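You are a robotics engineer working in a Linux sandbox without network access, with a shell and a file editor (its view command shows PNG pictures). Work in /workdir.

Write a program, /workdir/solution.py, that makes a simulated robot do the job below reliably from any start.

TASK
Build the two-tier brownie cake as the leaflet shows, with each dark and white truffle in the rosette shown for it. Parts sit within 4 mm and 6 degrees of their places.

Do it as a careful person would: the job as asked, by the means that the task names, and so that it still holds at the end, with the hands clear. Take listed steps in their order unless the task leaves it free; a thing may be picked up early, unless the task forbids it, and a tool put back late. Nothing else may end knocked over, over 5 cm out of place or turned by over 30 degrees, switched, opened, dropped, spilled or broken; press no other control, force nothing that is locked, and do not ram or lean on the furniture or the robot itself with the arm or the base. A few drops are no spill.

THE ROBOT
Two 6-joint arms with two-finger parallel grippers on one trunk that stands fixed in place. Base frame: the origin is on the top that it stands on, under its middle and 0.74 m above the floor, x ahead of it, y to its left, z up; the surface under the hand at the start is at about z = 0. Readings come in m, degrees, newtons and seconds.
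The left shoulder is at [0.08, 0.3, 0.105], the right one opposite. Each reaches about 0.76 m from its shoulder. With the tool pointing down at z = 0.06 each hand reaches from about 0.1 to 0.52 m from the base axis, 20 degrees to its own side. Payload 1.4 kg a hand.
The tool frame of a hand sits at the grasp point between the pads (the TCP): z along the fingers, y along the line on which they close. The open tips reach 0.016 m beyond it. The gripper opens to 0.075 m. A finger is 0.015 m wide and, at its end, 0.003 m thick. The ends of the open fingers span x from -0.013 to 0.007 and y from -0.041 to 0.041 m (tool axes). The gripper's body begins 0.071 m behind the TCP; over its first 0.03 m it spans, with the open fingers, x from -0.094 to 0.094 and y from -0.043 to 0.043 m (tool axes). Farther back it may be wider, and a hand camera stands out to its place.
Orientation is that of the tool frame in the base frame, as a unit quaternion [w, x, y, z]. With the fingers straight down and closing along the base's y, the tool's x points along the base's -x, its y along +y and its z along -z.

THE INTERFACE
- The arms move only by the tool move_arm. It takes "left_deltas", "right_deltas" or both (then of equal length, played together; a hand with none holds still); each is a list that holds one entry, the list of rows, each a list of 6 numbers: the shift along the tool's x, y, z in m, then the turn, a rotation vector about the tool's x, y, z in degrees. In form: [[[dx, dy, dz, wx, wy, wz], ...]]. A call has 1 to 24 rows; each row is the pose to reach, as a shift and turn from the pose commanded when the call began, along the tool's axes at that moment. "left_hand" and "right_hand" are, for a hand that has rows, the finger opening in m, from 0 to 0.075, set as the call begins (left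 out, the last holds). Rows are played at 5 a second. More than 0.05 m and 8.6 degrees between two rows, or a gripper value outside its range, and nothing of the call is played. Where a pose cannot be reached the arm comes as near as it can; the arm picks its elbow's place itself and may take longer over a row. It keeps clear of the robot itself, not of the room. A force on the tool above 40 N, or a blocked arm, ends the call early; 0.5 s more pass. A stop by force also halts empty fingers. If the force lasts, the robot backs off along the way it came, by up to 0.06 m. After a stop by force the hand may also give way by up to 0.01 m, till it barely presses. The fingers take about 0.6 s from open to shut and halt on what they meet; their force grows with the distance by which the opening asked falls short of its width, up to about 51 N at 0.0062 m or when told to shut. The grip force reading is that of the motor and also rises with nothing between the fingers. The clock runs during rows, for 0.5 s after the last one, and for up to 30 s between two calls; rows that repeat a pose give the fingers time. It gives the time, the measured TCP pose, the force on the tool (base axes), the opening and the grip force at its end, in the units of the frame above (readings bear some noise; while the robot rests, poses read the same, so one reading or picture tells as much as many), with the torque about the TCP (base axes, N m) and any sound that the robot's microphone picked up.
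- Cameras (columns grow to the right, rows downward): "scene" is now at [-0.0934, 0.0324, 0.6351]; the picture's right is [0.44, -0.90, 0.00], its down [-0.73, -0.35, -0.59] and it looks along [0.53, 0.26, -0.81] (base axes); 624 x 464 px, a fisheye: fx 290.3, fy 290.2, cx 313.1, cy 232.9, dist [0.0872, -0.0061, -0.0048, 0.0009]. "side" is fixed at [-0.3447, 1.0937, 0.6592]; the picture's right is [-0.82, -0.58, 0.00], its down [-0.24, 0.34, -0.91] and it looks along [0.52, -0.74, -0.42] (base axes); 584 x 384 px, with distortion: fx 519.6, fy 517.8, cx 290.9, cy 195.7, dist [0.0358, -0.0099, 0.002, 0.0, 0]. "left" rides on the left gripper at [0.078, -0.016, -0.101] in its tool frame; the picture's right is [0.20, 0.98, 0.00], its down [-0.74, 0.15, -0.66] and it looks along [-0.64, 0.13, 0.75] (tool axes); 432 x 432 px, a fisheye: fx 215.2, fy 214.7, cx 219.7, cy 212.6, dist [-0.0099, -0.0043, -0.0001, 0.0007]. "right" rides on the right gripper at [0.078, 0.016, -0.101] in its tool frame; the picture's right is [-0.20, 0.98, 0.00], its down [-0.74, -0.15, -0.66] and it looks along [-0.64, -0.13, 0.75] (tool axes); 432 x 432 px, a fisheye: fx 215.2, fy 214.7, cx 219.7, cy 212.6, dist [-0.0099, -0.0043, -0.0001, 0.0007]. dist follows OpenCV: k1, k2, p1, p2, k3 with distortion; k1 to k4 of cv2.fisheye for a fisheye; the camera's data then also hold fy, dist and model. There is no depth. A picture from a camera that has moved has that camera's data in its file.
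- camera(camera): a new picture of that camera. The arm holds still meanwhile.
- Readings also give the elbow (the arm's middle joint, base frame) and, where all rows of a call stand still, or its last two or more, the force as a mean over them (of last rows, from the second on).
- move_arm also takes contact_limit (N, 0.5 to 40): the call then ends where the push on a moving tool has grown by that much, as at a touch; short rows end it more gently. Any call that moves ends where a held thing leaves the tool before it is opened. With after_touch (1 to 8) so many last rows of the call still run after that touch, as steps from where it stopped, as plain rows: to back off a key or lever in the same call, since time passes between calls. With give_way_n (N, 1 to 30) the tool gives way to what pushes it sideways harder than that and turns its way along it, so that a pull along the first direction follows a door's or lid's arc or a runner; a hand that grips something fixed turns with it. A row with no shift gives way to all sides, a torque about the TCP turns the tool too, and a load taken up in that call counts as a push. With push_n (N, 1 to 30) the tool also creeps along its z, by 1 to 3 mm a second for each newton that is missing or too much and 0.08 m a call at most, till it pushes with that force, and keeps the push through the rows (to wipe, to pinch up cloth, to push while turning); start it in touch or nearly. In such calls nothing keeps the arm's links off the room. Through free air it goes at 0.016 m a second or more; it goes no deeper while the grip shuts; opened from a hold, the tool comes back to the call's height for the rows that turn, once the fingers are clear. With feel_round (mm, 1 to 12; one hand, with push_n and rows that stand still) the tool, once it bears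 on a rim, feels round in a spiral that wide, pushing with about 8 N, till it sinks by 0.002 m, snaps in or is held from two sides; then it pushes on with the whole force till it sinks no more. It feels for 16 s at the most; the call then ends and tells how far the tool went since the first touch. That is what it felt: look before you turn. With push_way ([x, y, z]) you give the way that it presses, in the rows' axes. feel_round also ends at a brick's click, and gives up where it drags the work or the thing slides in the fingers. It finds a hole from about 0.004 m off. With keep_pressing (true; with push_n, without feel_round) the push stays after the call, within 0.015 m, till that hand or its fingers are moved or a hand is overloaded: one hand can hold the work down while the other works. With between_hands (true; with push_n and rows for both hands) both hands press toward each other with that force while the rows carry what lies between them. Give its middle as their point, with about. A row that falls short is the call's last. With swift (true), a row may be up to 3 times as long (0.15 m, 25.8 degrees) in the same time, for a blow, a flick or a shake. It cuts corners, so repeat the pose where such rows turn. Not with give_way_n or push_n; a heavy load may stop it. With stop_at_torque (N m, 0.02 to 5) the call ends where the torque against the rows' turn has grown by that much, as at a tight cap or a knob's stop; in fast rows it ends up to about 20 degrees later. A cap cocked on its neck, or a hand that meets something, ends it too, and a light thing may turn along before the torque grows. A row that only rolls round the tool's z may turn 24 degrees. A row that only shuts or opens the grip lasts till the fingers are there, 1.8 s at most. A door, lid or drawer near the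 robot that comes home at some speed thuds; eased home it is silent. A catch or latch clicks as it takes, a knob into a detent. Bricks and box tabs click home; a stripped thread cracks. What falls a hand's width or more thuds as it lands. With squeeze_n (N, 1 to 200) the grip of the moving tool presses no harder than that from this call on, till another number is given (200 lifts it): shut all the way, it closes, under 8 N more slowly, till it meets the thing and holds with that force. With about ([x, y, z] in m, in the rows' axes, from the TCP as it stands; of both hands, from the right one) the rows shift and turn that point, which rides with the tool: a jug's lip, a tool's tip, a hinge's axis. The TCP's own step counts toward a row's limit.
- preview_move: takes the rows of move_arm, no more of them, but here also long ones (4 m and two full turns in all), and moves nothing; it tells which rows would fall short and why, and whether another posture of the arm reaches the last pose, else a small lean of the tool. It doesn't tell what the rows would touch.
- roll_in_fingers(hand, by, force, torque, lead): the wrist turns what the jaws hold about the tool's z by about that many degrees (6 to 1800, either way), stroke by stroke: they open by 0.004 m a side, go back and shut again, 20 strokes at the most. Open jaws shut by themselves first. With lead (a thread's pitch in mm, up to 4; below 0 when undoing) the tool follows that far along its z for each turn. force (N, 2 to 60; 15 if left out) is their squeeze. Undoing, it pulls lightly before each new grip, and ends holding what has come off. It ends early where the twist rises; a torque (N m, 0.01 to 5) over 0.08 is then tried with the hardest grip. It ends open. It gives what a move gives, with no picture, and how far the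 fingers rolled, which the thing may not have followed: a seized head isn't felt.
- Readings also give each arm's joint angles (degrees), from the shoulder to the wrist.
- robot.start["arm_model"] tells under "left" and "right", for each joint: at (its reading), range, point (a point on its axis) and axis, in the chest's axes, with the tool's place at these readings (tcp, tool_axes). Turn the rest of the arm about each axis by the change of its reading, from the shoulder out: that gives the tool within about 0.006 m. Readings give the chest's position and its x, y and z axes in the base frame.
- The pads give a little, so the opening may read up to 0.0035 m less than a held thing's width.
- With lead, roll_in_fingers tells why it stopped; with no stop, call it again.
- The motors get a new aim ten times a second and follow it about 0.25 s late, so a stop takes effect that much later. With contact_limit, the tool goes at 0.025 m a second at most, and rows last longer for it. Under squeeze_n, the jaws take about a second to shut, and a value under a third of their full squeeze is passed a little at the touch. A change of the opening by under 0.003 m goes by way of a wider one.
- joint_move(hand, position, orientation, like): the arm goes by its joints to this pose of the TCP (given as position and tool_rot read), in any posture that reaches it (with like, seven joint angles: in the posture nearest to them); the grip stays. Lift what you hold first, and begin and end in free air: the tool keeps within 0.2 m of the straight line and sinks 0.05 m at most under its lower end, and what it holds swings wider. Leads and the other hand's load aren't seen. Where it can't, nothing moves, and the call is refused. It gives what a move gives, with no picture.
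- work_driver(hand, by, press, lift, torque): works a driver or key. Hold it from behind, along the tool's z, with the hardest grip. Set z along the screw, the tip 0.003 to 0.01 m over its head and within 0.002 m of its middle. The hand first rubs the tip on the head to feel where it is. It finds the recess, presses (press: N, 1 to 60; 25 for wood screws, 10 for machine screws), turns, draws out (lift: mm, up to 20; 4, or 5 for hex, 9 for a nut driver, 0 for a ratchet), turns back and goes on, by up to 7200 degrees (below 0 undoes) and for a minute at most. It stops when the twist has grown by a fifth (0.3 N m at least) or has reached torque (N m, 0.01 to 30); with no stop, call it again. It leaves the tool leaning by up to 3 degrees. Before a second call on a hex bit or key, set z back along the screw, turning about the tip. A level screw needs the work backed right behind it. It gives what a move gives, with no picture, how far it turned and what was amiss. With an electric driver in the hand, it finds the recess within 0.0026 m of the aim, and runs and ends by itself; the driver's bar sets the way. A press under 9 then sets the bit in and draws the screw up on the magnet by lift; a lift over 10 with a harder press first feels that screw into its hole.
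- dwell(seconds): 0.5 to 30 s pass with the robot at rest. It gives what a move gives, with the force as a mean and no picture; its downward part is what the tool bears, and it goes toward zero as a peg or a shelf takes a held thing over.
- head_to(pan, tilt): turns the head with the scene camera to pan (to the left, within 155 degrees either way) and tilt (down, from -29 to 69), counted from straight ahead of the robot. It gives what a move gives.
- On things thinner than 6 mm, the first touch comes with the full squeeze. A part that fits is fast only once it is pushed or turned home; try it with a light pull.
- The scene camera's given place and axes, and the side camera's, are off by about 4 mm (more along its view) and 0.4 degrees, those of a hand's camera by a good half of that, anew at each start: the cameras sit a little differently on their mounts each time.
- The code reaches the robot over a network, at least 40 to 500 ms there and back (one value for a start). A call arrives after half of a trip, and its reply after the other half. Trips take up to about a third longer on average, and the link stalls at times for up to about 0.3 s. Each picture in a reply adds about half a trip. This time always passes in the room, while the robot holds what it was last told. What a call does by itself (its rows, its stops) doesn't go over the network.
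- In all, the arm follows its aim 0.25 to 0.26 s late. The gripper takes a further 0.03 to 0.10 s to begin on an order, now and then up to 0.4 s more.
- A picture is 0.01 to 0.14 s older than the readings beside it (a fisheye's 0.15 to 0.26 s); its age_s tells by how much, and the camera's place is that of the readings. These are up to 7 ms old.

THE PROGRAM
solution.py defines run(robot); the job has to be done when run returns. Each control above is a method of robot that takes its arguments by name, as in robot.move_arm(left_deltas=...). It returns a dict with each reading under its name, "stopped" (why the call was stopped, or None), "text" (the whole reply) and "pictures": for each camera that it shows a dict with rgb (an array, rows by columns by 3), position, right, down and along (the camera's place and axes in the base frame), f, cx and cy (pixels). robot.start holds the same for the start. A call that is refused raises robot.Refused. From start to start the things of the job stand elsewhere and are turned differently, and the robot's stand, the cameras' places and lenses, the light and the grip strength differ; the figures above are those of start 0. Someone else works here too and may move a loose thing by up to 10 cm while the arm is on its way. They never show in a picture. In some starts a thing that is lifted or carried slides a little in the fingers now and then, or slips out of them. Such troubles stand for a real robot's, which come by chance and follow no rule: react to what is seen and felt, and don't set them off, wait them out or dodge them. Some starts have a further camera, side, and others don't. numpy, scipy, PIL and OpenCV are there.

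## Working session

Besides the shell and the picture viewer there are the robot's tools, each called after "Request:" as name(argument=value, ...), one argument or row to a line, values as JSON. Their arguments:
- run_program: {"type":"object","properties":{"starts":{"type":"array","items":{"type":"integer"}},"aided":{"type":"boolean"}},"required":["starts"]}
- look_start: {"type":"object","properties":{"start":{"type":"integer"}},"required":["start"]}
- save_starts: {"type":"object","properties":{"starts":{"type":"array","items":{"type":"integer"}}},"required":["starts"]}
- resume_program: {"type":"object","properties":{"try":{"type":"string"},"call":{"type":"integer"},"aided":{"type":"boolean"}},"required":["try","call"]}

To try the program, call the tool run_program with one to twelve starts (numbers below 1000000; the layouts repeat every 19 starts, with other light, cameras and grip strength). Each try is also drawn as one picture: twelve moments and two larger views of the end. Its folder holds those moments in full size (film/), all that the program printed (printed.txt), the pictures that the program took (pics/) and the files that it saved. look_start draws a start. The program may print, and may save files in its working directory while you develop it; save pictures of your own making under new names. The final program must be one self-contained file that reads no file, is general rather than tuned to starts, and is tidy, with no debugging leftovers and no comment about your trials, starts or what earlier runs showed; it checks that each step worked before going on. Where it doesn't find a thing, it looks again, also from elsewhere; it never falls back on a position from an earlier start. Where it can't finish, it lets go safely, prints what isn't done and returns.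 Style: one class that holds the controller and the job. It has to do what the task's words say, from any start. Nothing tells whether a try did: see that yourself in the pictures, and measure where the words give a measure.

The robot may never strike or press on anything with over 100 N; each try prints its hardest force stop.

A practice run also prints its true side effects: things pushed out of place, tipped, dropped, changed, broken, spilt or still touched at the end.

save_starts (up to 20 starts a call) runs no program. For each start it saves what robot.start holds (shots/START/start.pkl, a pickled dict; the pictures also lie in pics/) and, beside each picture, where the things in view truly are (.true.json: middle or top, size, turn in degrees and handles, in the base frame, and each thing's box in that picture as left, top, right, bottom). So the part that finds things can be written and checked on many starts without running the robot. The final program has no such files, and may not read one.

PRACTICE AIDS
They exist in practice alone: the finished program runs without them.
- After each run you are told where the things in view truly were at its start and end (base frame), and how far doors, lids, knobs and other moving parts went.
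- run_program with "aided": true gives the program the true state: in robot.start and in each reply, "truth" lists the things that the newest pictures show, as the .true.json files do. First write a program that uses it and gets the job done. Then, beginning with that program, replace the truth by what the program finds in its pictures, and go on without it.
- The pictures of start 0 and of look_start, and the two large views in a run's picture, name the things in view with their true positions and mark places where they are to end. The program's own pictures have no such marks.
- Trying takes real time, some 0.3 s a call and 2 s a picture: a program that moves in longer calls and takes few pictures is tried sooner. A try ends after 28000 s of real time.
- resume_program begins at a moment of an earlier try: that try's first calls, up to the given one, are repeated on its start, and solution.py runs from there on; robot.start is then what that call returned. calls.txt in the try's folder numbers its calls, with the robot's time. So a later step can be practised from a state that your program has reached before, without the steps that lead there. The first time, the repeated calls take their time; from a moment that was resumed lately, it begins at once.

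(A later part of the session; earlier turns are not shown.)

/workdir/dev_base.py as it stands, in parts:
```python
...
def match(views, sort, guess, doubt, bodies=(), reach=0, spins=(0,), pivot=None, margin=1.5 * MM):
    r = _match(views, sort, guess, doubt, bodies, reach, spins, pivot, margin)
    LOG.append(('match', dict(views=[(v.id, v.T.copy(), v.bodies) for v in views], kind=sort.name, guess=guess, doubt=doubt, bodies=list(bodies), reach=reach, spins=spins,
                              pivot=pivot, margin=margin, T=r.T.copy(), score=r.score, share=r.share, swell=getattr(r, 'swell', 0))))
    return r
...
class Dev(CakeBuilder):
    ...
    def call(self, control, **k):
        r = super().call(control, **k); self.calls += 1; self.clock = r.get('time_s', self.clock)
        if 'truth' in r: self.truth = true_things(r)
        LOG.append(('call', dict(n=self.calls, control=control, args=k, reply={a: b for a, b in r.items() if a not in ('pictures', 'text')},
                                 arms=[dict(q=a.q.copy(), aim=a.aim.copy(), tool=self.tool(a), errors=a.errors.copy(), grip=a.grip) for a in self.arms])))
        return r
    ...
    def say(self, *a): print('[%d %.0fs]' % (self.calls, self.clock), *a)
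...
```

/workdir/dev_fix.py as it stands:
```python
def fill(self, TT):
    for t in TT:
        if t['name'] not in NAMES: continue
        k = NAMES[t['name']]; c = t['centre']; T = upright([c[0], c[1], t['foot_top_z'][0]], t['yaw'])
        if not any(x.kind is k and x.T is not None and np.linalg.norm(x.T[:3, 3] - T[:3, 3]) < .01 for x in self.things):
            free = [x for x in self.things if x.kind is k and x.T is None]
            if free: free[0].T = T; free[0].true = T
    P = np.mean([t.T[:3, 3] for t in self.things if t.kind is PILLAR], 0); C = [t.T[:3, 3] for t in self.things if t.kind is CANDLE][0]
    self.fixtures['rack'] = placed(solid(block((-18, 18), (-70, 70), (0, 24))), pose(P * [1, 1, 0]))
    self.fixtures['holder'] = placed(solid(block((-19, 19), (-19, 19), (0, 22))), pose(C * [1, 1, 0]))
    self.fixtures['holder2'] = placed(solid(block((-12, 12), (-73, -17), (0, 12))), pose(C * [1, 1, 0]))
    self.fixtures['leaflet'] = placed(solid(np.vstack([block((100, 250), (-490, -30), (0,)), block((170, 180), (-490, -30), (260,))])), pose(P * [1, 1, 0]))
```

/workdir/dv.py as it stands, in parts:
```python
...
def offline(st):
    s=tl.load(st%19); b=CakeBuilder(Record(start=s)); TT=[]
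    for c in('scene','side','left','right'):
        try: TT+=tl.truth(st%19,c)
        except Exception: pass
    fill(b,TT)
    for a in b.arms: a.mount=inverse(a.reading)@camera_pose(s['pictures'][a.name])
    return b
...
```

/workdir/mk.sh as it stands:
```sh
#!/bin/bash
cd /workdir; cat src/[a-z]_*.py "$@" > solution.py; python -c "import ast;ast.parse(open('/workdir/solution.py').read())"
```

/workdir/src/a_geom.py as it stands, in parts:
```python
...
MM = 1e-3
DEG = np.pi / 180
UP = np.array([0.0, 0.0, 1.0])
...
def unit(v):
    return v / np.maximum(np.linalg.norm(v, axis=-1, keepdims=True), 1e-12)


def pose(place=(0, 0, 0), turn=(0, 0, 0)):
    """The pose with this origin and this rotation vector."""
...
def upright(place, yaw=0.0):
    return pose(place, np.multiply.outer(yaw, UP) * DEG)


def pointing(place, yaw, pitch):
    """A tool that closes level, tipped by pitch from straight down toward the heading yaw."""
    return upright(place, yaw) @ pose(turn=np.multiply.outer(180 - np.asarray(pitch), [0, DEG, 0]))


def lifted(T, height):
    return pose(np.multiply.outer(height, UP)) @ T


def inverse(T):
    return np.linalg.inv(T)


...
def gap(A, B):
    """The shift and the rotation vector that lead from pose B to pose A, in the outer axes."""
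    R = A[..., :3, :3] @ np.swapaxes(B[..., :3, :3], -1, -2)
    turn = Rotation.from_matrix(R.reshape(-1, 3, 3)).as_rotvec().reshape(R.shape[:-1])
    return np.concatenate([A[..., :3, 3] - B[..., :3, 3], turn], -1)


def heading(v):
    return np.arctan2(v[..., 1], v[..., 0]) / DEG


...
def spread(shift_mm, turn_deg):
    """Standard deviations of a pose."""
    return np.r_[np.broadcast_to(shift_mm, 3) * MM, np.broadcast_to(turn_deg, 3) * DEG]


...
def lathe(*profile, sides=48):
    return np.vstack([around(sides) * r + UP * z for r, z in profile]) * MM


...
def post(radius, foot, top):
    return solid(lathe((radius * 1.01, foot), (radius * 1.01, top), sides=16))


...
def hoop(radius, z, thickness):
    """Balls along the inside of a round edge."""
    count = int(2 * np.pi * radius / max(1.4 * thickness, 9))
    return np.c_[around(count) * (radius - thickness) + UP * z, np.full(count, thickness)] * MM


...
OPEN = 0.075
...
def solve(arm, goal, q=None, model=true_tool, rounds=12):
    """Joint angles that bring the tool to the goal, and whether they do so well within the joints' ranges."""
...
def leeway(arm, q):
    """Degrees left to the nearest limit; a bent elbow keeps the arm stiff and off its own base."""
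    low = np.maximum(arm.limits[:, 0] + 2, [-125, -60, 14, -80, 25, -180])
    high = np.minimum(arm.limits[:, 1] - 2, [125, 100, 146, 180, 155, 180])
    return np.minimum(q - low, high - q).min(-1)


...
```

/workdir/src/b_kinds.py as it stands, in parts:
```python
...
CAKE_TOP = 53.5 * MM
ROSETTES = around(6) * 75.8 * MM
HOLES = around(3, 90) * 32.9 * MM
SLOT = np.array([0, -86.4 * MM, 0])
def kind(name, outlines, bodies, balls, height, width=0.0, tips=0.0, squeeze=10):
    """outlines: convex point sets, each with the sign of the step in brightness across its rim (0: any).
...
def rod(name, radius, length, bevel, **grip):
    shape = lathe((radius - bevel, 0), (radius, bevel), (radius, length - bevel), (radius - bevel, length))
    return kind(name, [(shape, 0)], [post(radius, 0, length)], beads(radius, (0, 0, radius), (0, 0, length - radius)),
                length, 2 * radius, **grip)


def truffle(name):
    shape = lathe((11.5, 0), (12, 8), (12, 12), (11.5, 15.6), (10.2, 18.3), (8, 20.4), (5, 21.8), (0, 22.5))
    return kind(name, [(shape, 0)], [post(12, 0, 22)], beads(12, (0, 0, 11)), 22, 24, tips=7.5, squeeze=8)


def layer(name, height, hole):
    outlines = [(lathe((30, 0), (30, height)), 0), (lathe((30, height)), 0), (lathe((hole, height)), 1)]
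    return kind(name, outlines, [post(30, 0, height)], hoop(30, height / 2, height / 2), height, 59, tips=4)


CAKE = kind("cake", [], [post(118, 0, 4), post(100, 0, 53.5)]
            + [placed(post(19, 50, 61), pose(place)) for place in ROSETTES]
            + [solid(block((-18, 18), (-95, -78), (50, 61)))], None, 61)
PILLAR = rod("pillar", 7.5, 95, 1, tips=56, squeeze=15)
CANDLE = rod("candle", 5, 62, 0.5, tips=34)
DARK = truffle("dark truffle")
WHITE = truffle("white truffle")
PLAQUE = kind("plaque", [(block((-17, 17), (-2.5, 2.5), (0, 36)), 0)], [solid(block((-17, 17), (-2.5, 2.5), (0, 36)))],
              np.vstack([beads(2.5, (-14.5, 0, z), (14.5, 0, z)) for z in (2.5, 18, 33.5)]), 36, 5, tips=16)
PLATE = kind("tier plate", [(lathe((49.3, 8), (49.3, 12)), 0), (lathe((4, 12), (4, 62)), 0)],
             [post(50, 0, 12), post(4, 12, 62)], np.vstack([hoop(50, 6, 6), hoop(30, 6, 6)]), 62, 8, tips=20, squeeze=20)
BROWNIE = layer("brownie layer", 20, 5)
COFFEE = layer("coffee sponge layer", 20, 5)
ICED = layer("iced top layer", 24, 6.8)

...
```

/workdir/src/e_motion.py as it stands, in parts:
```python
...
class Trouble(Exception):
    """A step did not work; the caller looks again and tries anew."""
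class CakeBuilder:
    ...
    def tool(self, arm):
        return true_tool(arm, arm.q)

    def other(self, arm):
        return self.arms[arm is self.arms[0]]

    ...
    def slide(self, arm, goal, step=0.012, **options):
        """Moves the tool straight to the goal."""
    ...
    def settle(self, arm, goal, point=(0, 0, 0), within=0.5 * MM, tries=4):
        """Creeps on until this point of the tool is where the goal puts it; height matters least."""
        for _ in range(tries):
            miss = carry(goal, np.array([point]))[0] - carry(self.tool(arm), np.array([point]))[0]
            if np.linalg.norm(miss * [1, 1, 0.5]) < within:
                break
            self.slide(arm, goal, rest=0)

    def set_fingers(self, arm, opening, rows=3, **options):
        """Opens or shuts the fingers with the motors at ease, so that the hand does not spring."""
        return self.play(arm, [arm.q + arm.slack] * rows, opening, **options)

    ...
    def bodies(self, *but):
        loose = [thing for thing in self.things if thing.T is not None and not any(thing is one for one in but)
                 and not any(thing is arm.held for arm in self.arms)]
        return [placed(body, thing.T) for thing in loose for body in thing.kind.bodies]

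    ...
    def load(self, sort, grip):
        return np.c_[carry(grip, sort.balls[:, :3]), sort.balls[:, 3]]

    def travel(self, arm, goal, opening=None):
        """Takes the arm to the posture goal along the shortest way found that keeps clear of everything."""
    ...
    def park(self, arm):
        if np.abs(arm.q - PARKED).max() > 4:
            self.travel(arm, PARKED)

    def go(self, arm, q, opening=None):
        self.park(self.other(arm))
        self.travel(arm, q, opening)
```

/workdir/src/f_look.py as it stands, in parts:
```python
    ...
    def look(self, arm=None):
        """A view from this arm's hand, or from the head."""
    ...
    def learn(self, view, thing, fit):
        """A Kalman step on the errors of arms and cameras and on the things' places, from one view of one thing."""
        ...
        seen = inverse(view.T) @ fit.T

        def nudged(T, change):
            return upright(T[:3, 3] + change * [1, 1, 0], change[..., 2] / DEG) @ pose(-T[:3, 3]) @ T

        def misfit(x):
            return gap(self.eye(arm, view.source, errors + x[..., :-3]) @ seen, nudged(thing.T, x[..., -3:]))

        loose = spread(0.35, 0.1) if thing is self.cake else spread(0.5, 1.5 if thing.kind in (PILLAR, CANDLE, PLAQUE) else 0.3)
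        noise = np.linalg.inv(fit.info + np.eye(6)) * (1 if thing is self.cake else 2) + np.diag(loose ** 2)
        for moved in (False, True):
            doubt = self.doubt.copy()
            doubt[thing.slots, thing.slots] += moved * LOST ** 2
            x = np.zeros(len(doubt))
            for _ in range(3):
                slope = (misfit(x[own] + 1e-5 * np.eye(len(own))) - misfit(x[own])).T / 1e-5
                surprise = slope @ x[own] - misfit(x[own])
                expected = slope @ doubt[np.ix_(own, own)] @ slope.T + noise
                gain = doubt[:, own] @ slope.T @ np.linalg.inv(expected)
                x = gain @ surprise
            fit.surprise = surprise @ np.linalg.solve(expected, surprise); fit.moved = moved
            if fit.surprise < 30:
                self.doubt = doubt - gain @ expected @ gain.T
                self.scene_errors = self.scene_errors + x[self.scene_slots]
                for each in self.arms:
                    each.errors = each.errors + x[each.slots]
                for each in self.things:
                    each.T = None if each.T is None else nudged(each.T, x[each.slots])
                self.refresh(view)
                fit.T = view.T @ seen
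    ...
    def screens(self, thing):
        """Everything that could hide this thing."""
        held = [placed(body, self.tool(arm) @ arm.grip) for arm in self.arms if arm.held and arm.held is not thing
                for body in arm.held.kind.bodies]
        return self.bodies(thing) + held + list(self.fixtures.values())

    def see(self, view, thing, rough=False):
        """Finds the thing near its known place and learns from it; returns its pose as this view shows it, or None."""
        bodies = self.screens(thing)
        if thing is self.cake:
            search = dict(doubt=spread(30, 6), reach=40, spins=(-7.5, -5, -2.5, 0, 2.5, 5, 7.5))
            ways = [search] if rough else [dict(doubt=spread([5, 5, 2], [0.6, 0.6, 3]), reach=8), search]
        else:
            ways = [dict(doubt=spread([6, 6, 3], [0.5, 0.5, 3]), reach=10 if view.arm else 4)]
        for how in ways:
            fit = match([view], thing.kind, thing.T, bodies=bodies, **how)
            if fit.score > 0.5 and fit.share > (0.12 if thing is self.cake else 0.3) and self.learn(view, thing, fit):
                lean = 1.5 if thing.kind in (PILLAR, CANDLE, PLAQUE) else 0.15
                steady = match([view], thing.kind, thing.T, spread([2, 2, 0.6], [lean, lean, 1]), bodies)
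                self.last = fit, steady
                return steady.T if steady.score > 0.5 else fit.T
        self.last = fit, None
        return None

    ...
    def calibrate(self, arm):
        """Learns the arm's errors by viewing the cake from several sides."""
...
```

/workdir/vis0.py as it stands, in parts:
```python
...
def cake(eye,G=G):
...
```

View /workdir/v/m.png

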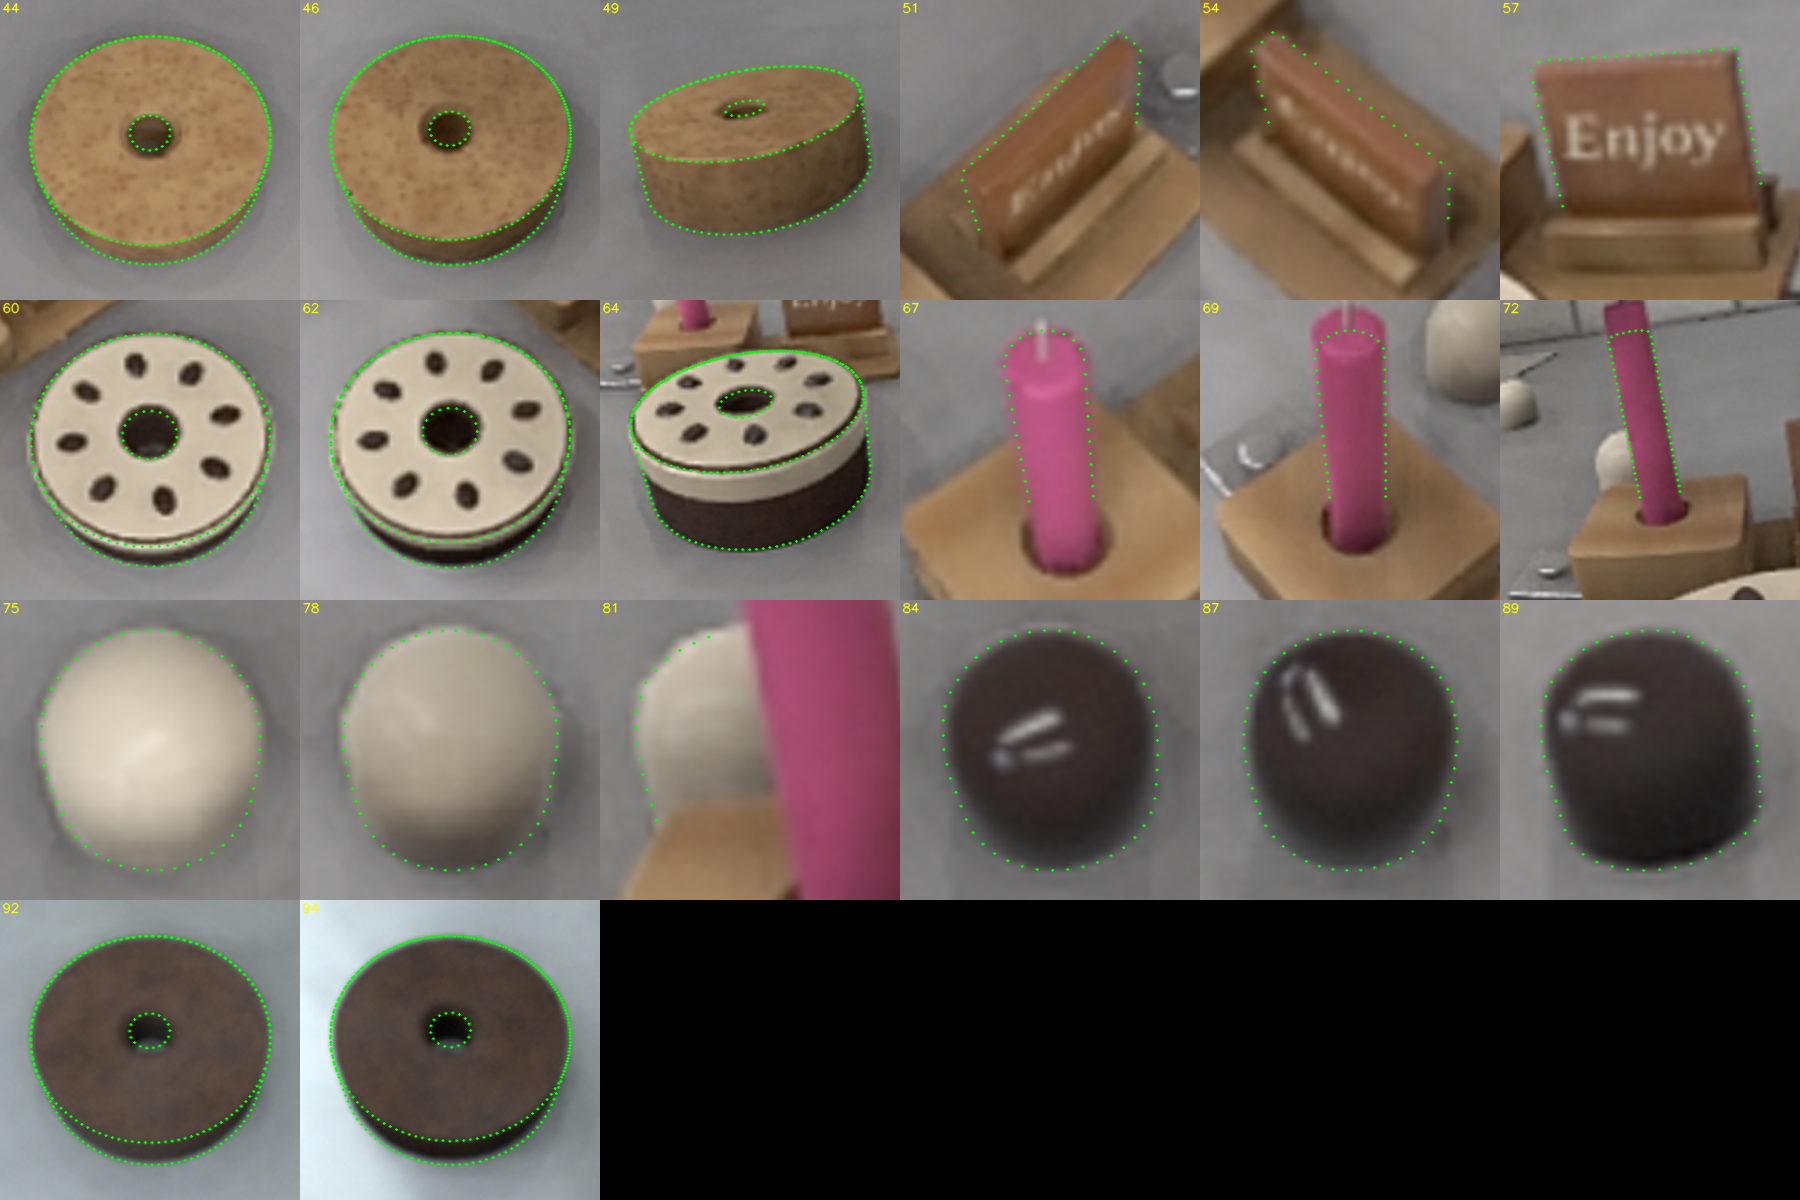

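```bash
cd /workdir/src; python - <<'E'
s=open('b_kinds.py').read()
s=s.replace('rod("candle", 5, 62, 0.5, tips=34)','rod("candle", 5, 70, 0.3, tips=38)')
s=s.replace("lathe((11.5, 0), (12, 8), (12, 12), (11.5, 15.6), (10.2, 18.3), (8, 20.4), (5, 21.8), (0, 22.5))","lathe((11.3, 0), (11.9, 8), (11.9, 12), (11.4, 15.6), (10.1, 18.3), (8, 20.3), (5, 21.7), (0, 22.4))").replace("tips=7.5","tips=8.5")
a=s.index('def layer'); b=s.index('CAKE = kind')
s=s[:a]+'''def layer(name, height, hole, icing=None):
    top = (lathe((icing, height + 0.7)), -1) if icing else (lathe((29.7, height)), 0)
    outlines = [(lathe((29.7, 0), (29.7, height)), 0), top, (lathe((hole, height)), 1)]
    return kind(name, outlines, [post(29.7, 0, height)], hoop(29.7, height / 2, height / 2), height, 59, tips=5)


'''+s[b:]
s=s.replace('layer("brownie layer", 20, 5)','layer("brownie layer", 20, 6)').replace('layer("coffee sponge layer", 20, 5)','layer("coffee sponge layer", 20, 6)').replace('layer("iced top layer", 24, 6.8)','layer("iced top layer", 23, 6.8, icing=28.7)')
s+='''

def site(sort, on, place, entry):
    """Where a part belongs in the frame of the thing it goes on, and how far above that it first meets it."""
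    return Record(kind=sort, on=on, T=pose(place), entry=entry * MM)


PILLAR_DEPTH = 25
# The leaflet's steps in their order. White and dark truffles take turns; the plaque is between a white and a dark one.
LEAFLET = ([site(PILLAR, CAKE, hole + (CAKE_TOP - PILLAR_DEPTH * MM) * UP, PILLAR_DEPTH) for hole in HOLES]
           + [site(sort, CAKE, place + CAKE_TOP * UP, 7.5) for sort, place in zip([WHITE, DARK] * 3, ROSETTES)]
           + [site(PLAQUE, CAKE, SLOT + CAKE_TOP * UP, 9),
              site(PLATE, CAKE, (CAKE_TOP + (87 - PILLAR_DEPTH) * MM) * UP, 8),
              site(BROWNIE, PLATE, 12 * MM * UP, 50),
              site(COFFEE, PLATE, 32 * MM * UP, 30),
              site(ICED, PLATE, 52 * MM * UP, 10),
              site(CANDLE, ICED, 11 * MM * UP, 13)])
'''
open('b_kinds.py','w').write(s)
s=open('f_look.py').read()
s=s.replace('''+ np.diag(loose ** 2)
''','''+ np.diag(loose ** 2)
''').replace('''                expected = slope @ doubt[np.ix_(own, own)] @ slope.T + noise
''','''                wander = slope[:, :6] * (0.07 if arm else 0)
                expected = slope @ doubt[np.ix_(own, own)] @ slope.T + noise + wander @ wander.T
''').replace("fit.surprise < 30","fit.surprise < 40").replace("loose = spread(0.35, 0.1) if","loose = spread(0.3, 0.06) if")
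s=s.replace("return self.bodies(thing) + held + list(self.fixtures.values())","return self.bodies(thing) + held + [body for name, body in self.fixtures.items() if name != \"pole\"]")
s=s.replace('''            if fit.score > 0.5 and fit.share > (0.12 if thing is self.cake else 0.3) and self.learn(view, thing, fit):
''','''            if fit.score > 0.5 and fit.share > (0.12 if thing is self.cake else 0.3):
                if thing.done:
                    self.last = fit, None
                    return fit.T
                if not self.learn(view, thing, fit):
                    continue
''')
open('f_look.py','w').write(s)
E
cat > g_handle.py <<'E'
    # -------------------------------------------------------------- planning a move

    def strain(self, arm, poses, heights, opening, but, load=None):
        """How awkward these tool poses are, each also raised by the heights; infinite where one cannot be had."""
        stack = np.stack([lifted(poses, height) for height in heights], 1)
        q, good = solve(arm, stack)
        good = good.all(1)
        cost = np.full(len(poses), np.inf)
        if good.any():
            kept = q[good]
            room = self.room(arm, kept, opening, but=but, alone=True).min(1)
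            if load is not None:
                room = np.minimum(room, self.room(arm, kept[:, -1], opening, load, but, alone=True))
            reach = np.linalg.norm(poses[good, :2, 3] - arm.points[0, :2], axis=1)
            cost[good] = ((kept[:, 0, 5] / 70) ** 2 + ((kept[:, 0, 4] - 90) / 30) ** 2 + (reach / 0.48) ** 4
                          + (10 - leeway(arm, kept).min(1)).clip(0) / 4 + (12 - room / MM).clip(0) / 3
                          + np.where(room > 2 * MM, 0, np.inf) + np.where(leeway(arm, kept).min(1) > 1.5, 0, np.inf))
        return cost, q[:, -1]

    def grasps(self, thing):
        """Tool poses whose fingers close on the thing, with their pitches."""
        sort, T = thing.kind, thing.T
        yaws = heading(T[:3, 0]) + (np.array([0, 180]) if sort is PLAQUE else np.arange(0, 360, 15))
        yaws, pitches = np.array(list(product(yaws, range(-32, 65, 8) if sort is PLAQUE else range(0, 65, 8)))).T
        rise = sort.tips + (5 * np.cos(pitches * DEG) + 8 * np.abs(np.sin(pitches * DEG))) * MM
        return pointing(T[:3, 3] + np.outer(rise, UP), yaws, pitches) @ pose([MM, 0, -11 * MM]), pitches

    def plan(self, thing, seat, entry):
        """The easiest way for one hand to take the thing to the seat, or None."""
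        sort, best = thing.kind, None
        poses, pitches = self.grasps(thing)
        spins = upright([0, 0, 0], np.array([0.0]) if sort is PLAQUE else np.arange(0.0, 360, 15))
        for arm in self.arms:
            costs, above = self.strain(arm, poses, [2 * MM, hover(sort) / 2, hover(sort)], gape(sort), [thing])
            costs += ((pitches - 8) / 22) ** 2 + (not arm.calibrated)
            tried = set()
            for k in np.argsort(costs)[:np.isfinite(costs).sum()]:
                grip = inverse(poses[k]) @ thing.T
                key = tuple(grip[:3, 0 if sort is PLAQUE else 2].round(1))
                if key in tried or (best and costs[k] > best.cost):
                    continue
                tried.add(key)
                more, _ = self.strain(arm, seat @ spins @ inverse(grip), [6 * MM, entry + 0.01, entry + APPROACH],
                                      sort.width + LETTING_GO, [thing], self.load(sort, grip))
                if costs[k] + more.min() < (best.cost if best else np.inf):
                    best = Record(cost=costs[k] + more.min(), arm=arm, grip=grip, above=above[k], spin=spins[more.argmin()], pitch=pitches[k])
        return best

    # -------------------------------------------------------------- picking up

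    def pick(self, thing, plan):
        arm, sort = plan.arm, thing.kind
        self.go(arm, plan.above, OPEN)
        for height in (hover(sort), None):
            T = self.see(self.look(arm), thing)
            self.tell("see", thing, T)  #DEV
            if T is None:
                raise Trouble(f"the {sort.name} is not where it was")
            grasp = pose(T[:3, 3]) @ pose(-thing.T[:3, 3]) @ thing.T @ inverse(plan.grip)
            grasp[:3, 3] += T[:3, :3] @ (sort.tips * UP) - thing.T[:3, :3] @ (sort.tips * UP)
            if height:
                self.slide(arm, lifted(grasp, height - 0.012), opening=gape(sort), rest=2)
        self.slide(arm, lifted(grasp, 0.008), step=0.008)
        self.slide(arm, grasp, step=0.004)
        self.settle(arm, grasp, within=0.8 * MM)
        self.say("at grasp", gap(self.tool(arm), grasp) * ([1e3] * 3 + [57] * 3))  #DEV
        grip = inverse(self.tool(arm)) @ T
        self.set_fingers(arm, 0, rows=7, squeeze_n=sort.squeeze)
        self.say("width %.1f" % (arm.width * 1e3))  #DEV
        if not sort.width - 5 * MM < arm.width < sort.width + 3 * MM:
            self.set_fingers(arm, gape(sort))
            self.slide(arm, lifted(self.tool(arm), hover(sort)))
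            raise Trouble(f"the fingers did not close on the {sort.name}")
        arm.held, arm.first_grip = thing, centred(grip, sort)
        arm.grip = arm.first_grip
        self.slide(arm, lifted(self.tool(arm), 0.02), step=0.005, rest=0)
        self.slide(arm, lifted(self.tool(arm), hover(sort) - 0.02))

    def see_load(self, view):
        """Measures how the held thing sits between the fingers."""
        arm = view.arm
        fit = match([view], arm.held.kind, view.tool @ arm.first_grip, spread([1.5, 0.6, 1.5], [0.6, 2, 0.6]),
                    self.screens(arm.held), reach=6, pivot=view.tool, margin=0.6 * MM)
        self.say("load", gap(inverse(view.tool) @ fit.T, arm.first_grip) * ([1e3] * 3 + [57] * 3), "score %.2f share %.2f w %.1f" % (fit.score, fit.share, arm.width * 1e3))  #DEV
        if fit.score > 0.4:
            arm.grip = inverse(view.tool) @ fit.T

    # -------------------------------------------------------------- putting in place

    def support(self, site):
        return next(thing for thing in self.things if thing.kind is site.on)

    def place(self, arm, site, spin):
        thing, support = arm.held, self.support(site)
        seat = support.T @ site.T @ spin

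        def holding(height):
            return lifted(seat, height) @ inverse(arm.grip)

        def offset():
            return (self.tool(arm) @ arm.grip)[:3, 3] - seat[:3, 3]

        def aim():
            view = self.look(arm)
            self.see_load(view)
            T = self.see(view, support)
            self.tell("see", support, T)  #DEV
            if T is None:
                raise Trouble(f"the {support.kind.name} is not where it was")
            return T @ site.T @ spin

        q, good = solve(arm, holding(site.entry + APPROACH))
        self.go(arm, q)
        seat = aim()
        for attempt in range(4):
            self.slide(arm, holding(site.entry + 0.009), step=0.006, rest=0)
            self.slide(arm, holding(site.entry + 0.005), step=0.004, rest=2)
            seat = aim()
            self.say("hover", offset() * 1e3)  #DEV
            self.settle(arm, holding(site.entry + 0.003), arm.grip[:3, 3])
            self.say("settled", offset() * 1e3)  #DEV
            probe = max(site.entry - 0.008, -0.003)
            self.slide(arm, holding(probe), step=0.003)
            self.say("probe", offset() * 1e3, "aim %.1f" % (probe * 1e3))  #DEV
            if offset()[2] < site.entry - 0.0035:
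                break
            seat = aim()
            self.say("blocked", offset() * 1e3)  #DEV
        if probe > -0.003:
            self.slide(arm, holding(-0.003), step=0.004)
            self.say("seat", offset() * 1e3)  #DEV
        self.slide(arm, holding(-0.007), step=0.004)  #DEV
        self.say("pressed", offset() * 1e3)  #DEV
        self.set_fingers(arm, 0, rows=1)
        self.let_go(arm)
        view = self.look(arm)
        T = self.see(view, support)
        seat = seat if T is None else T @ site.T @ spin
        thing.T, thing.done = seat, True
        T = self.see(view, thing)
        self.say("CHECK", thing.kind.name, None if T is None else gap(T, seat) * ([1e3] * 3 + [57] * 3), "score %.2f" % self.last[0].score)  #DEV

    def let_go(self, arm):
        thing = arm.held
        thing.T = self.tool(arm) @ arm.grip
        arm.held = None
        self.set_fingers(arm, thing.kind.width + LETTING_GO, rows=4)
        self.slide(arm, lifted(self.tool(arm), 0.012), step=0.005, rest=0)
        self.slide(arm, lifted(self.tool(arm), thing.kind.height - thing.kind.tips), rest=1, opening=None)

E
cat > d_grip.py <<'E'

# ------------------------------------------------------------------ grips

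APPROACH = 0.025        # a carried thing comes to rest this far above what it goes into
LETTING_GO = 0.014      # and the fingers open this much wider than it


def gape(sort):
    return min(sort.width + 0.022, OPEN)


def hover(sort):
    """How far above its grasp the hand is clear of a thing."""
    return max(sort.height - sort.tips + 0.026, 0.045)


def centred(grip, sort):
    """The pose in the tool's frame that a thing takes as the flat fingers close on it."""
    if sort is PLAQUE:
        turn = np.cross(grip[:3, 1], [0, np.sign(grip[1, 1]), 0])
    else:
        turn = np.cross(grip[:3, 2], unit(grip[:3, 2] * [1, 0, 1]))
    grip = pose(turn=turn) @ grip
    grip[1, 3] = 0
    return grip

E
cd ..; cat > dev_truth.py <<'E'
class Tru(Dev):
    def survey(self):
        for a in self.arms: self.park(a)
        if self.cake.T is None:
            self.call('head_to', pan=0, tilt=54)
        v = self.look()
        if self.cake.T is None:
            fill(self, self.robot.start['truth'] + [t[2] for t in self.truth])
        else:
            for k, T, t in self.truth:
                c = [x for x in self.things if x.kind is k and not x.done]
                if c and T[2, 3] < .01:
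                    x = min(c, key=lambda x: np.linalg.norm(x.T[:3, 3] - T[:3, 3]) if x.T is not None else .2)
                    if x.T is None or np.linalg.norm(x.T[:3, 3] - T[:3, 3]) > .015: self.say('moved', k.name, T[:3, 3] * 1e3); x.T = T
        self.say('scene', ' '.join('%s:%.2f' % (t.kind.name[:3], (self.see(v, t), self.last[0].score)[1]) for t in self.things if t.T is not None and not t.done))
E
cat >> dev_base.py <<'E'
def _tell(self, what, thing, T):
    f = self.last[0]; self.say(what, thing.kind.name, None if T is None else gap(T, thing.T) * ([1e3] * 3 + [57] * 3), 'score %.2f share %.2f chi %.0f%s' % (f.score, f.share, getattr(f, 'surprise', -1), ' MOVED' * getattr(f, 'moved', 0)))
Dev.tell = _tell
E
cat > x2.py <<'E'
class Exp(Tru):
    def job(self):
        self.survey()
        for site in LEAFLET[:5] + LEAFLET[9:11]:
          for tries in range(2):
            try:
                seat = self.support(site).T @ site.T
                P = [(self.plan(t, seat, site.entry), t) for t in self.things if t.kind is site.kind and not t.done and t.T is not None]
                P = [p for p in P if p[0]]
                if not P: self.say('NO PLAN', site.kind.name); break
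                p, t = min(P, key=lambda p: p[0].cost)
                if not p.arm.calibrated:
                    self.calibrate(p.arm); p = self.plan(t, self.support(site).T @ site.T, site.entry)
                self.say('===', site.kind.name, p.arm.name, 'pitch', p.pitch, 'cost %.1f' % p.cost, p.above)
                self.pick(t, p)
                if site.kind is PLATE:
                    o = self.other(p.arm); self.travel(p.arm, solve(p.arm, pointing([.33, .18, .26], -30, 55))[0]); self.travel(o, solve(o, pointing([.25, -.06, .22], 60, 72))[0]); self.look(o); self.look(p.arm)
                self.place(p.arm, site, p.spin); break
            except Trouble as e:
                self.say('TROUBLE', e)
                for a in self.arms:
                    if a.held: return
                self.survey()
        for a in self.arms: self.park(a)
E
./mk.sh dev_base.py dev_fix.py dev_truth.py x2.py; cat > t6.py <<'E'
from dv import *
import time
for st in range(19):
    b=offline(st); o=''; t0=time.time()
    for a in b.arms: a.calibrated=True
    for site in LEAFLET:
        seat=b.support(site).T@site.T; P=[(b.plan(t,seat,site.entry),t) for t in b.things if t.kind is site.kind and not t.done and t.T is not None]
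        Q=[p for p in P if p[0]]
        if Q: p,t=min(Q,key=lambda p:p[0].cost); o+=' %s%d/%.0f'%(p.arm.name[0],p.pitch,p.cost)
        else: t=P[0][1]; o+=' NONE-'+site.kind.name[:5]
        t.T=seat; t.done=True
    print(st,o,round(time.time()-t0))
E
python t6.py
```

```text
0  l16/2 l16/2 l16/1 l8/3 l8/3 l40/9 l16/4 r24/7 r16/4 r16/3 l16/0 l24/6 r32/5 l32/5 r40/3 5
1  l16/2 l16/2 l16/1 l8/2 l16/4 l8/3 l16/4 l24/4 r16/4 r16/4 l16/1 l24/3 l24/4 l48/8 l40/5 5
2  l24/2 l24/3 l32/3 l0/3 l8/2 l8/3 l8/3 l8/3 l16/3 NONE-plaqu l16/0 l24/4 l48/10 l24/3 l32/3 5
3  l16/2 l16/2 l16/1 r8/3 l16/4 r24/5 r24/5 l32/5 r8/3 r8/4 l16/2 l40/9 r32/5 r32/4 r40/3 5
4  l16/2 l16/2 l16/1 l8/3 l8/2 l16/4 l8/3 l24/4 l24/4 r24/5 l16/0 l24/4 l48/9 l24/4 l40/4 5
5  l24/2 l24/2 l24/2 l16/3 l8/3 l8/3 l16/3 l8/3 l24/4 NONE-plaqu l16/3 l40/8 l48/9 r48/8 l32/3 5
6  l8/1 l8/1 l8/0 r16/3 r16/4 r16/3 l0/3 l16/4 r32/6 r8/3 l16/3 l24/3 r32/4 r32/4 r32/4 5
7  l24/2 l24/2 l24/2 l8/3 l8/3 l8/4 l16/4 l24/3 r24/5 r24/4 l16/0 l24/3 l24/3 l24/4 l32/3 5
8  l16/2 l16/2 l16/1 l8/3 l8/3 l16/4 l24/5 l16/3 r16/4 r24/5 l16/0 l24/4 r40/7 l24/3 l40/4 5
9  l24/3 l16/2 l24/2 r0/3 r8/3 r16/3 r16/4 r8/3 r24/4 r0/4 r16/1 r24/4 r24/4 r24/4 r32/2 5
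10  l16/2 l16/2 l16/1 r16/3 l16/3 l32/7 l16/5 r24/5 r16/4 r16/4 l16/3 l24/3 l32/5 l24/3 l40/4 5
11  l16/2 l16/2 l16/1 r16/4 l16/4 l32/7 l32/6 r24/8 NONE-dark  r16/4 l16/0 NONE-brown l24/3 l24/5 l40/4 4
12  l16/2 l8/1 l8/0 r8/3 l16/4 l8/3 r24/5 r24/5 r8/3 r16/3 l16/2 l24/7 l24/3 l24/4 r40/5 5
13  l16/2 l16/2 l16/1 l8/3 l16/4 l16/4 l32/6 l0/3 r16/4 r24/5 l16/0 l24/3 l24/3 r40/7 l40/4 6
14  l16/2 l16/2 l16/1 l8/3 r24/5 l24/5 l40/9 r24/5 r16/3 r16/3 l16/0 l32/5 l24/3 l24/4 r40/3 5
15  l16/2 l16/2 l16/1 l8/3 l8/2 r16/3 r16/3 l16/3 l40/11 NONE-plaqu l16/0 l24/3 l24/3 r40/6 l40/4 6
16  l16/2 l16/2 l16/1 l8/3 r24/4 r24/4 l0/5 r16/4 l32/6 r8/3 l16/0 l24/4 r32/5 l24/4 r40/3 5
17  l16/2 l16/2 l16/1 l32/6 l8/2 r16/3 r16/4 r24/5 l40/9 NONE-plaqu l16/2 l24/3 l24/3 l24/4 l40/5 5
18  l16/2 l16/2 l16/1 r16/3 l16/3 l24/5 l8/4 r16/5 r16/3 r8/3 l24/2 l24/5 r32/4 r32/5 r40/3 5
```

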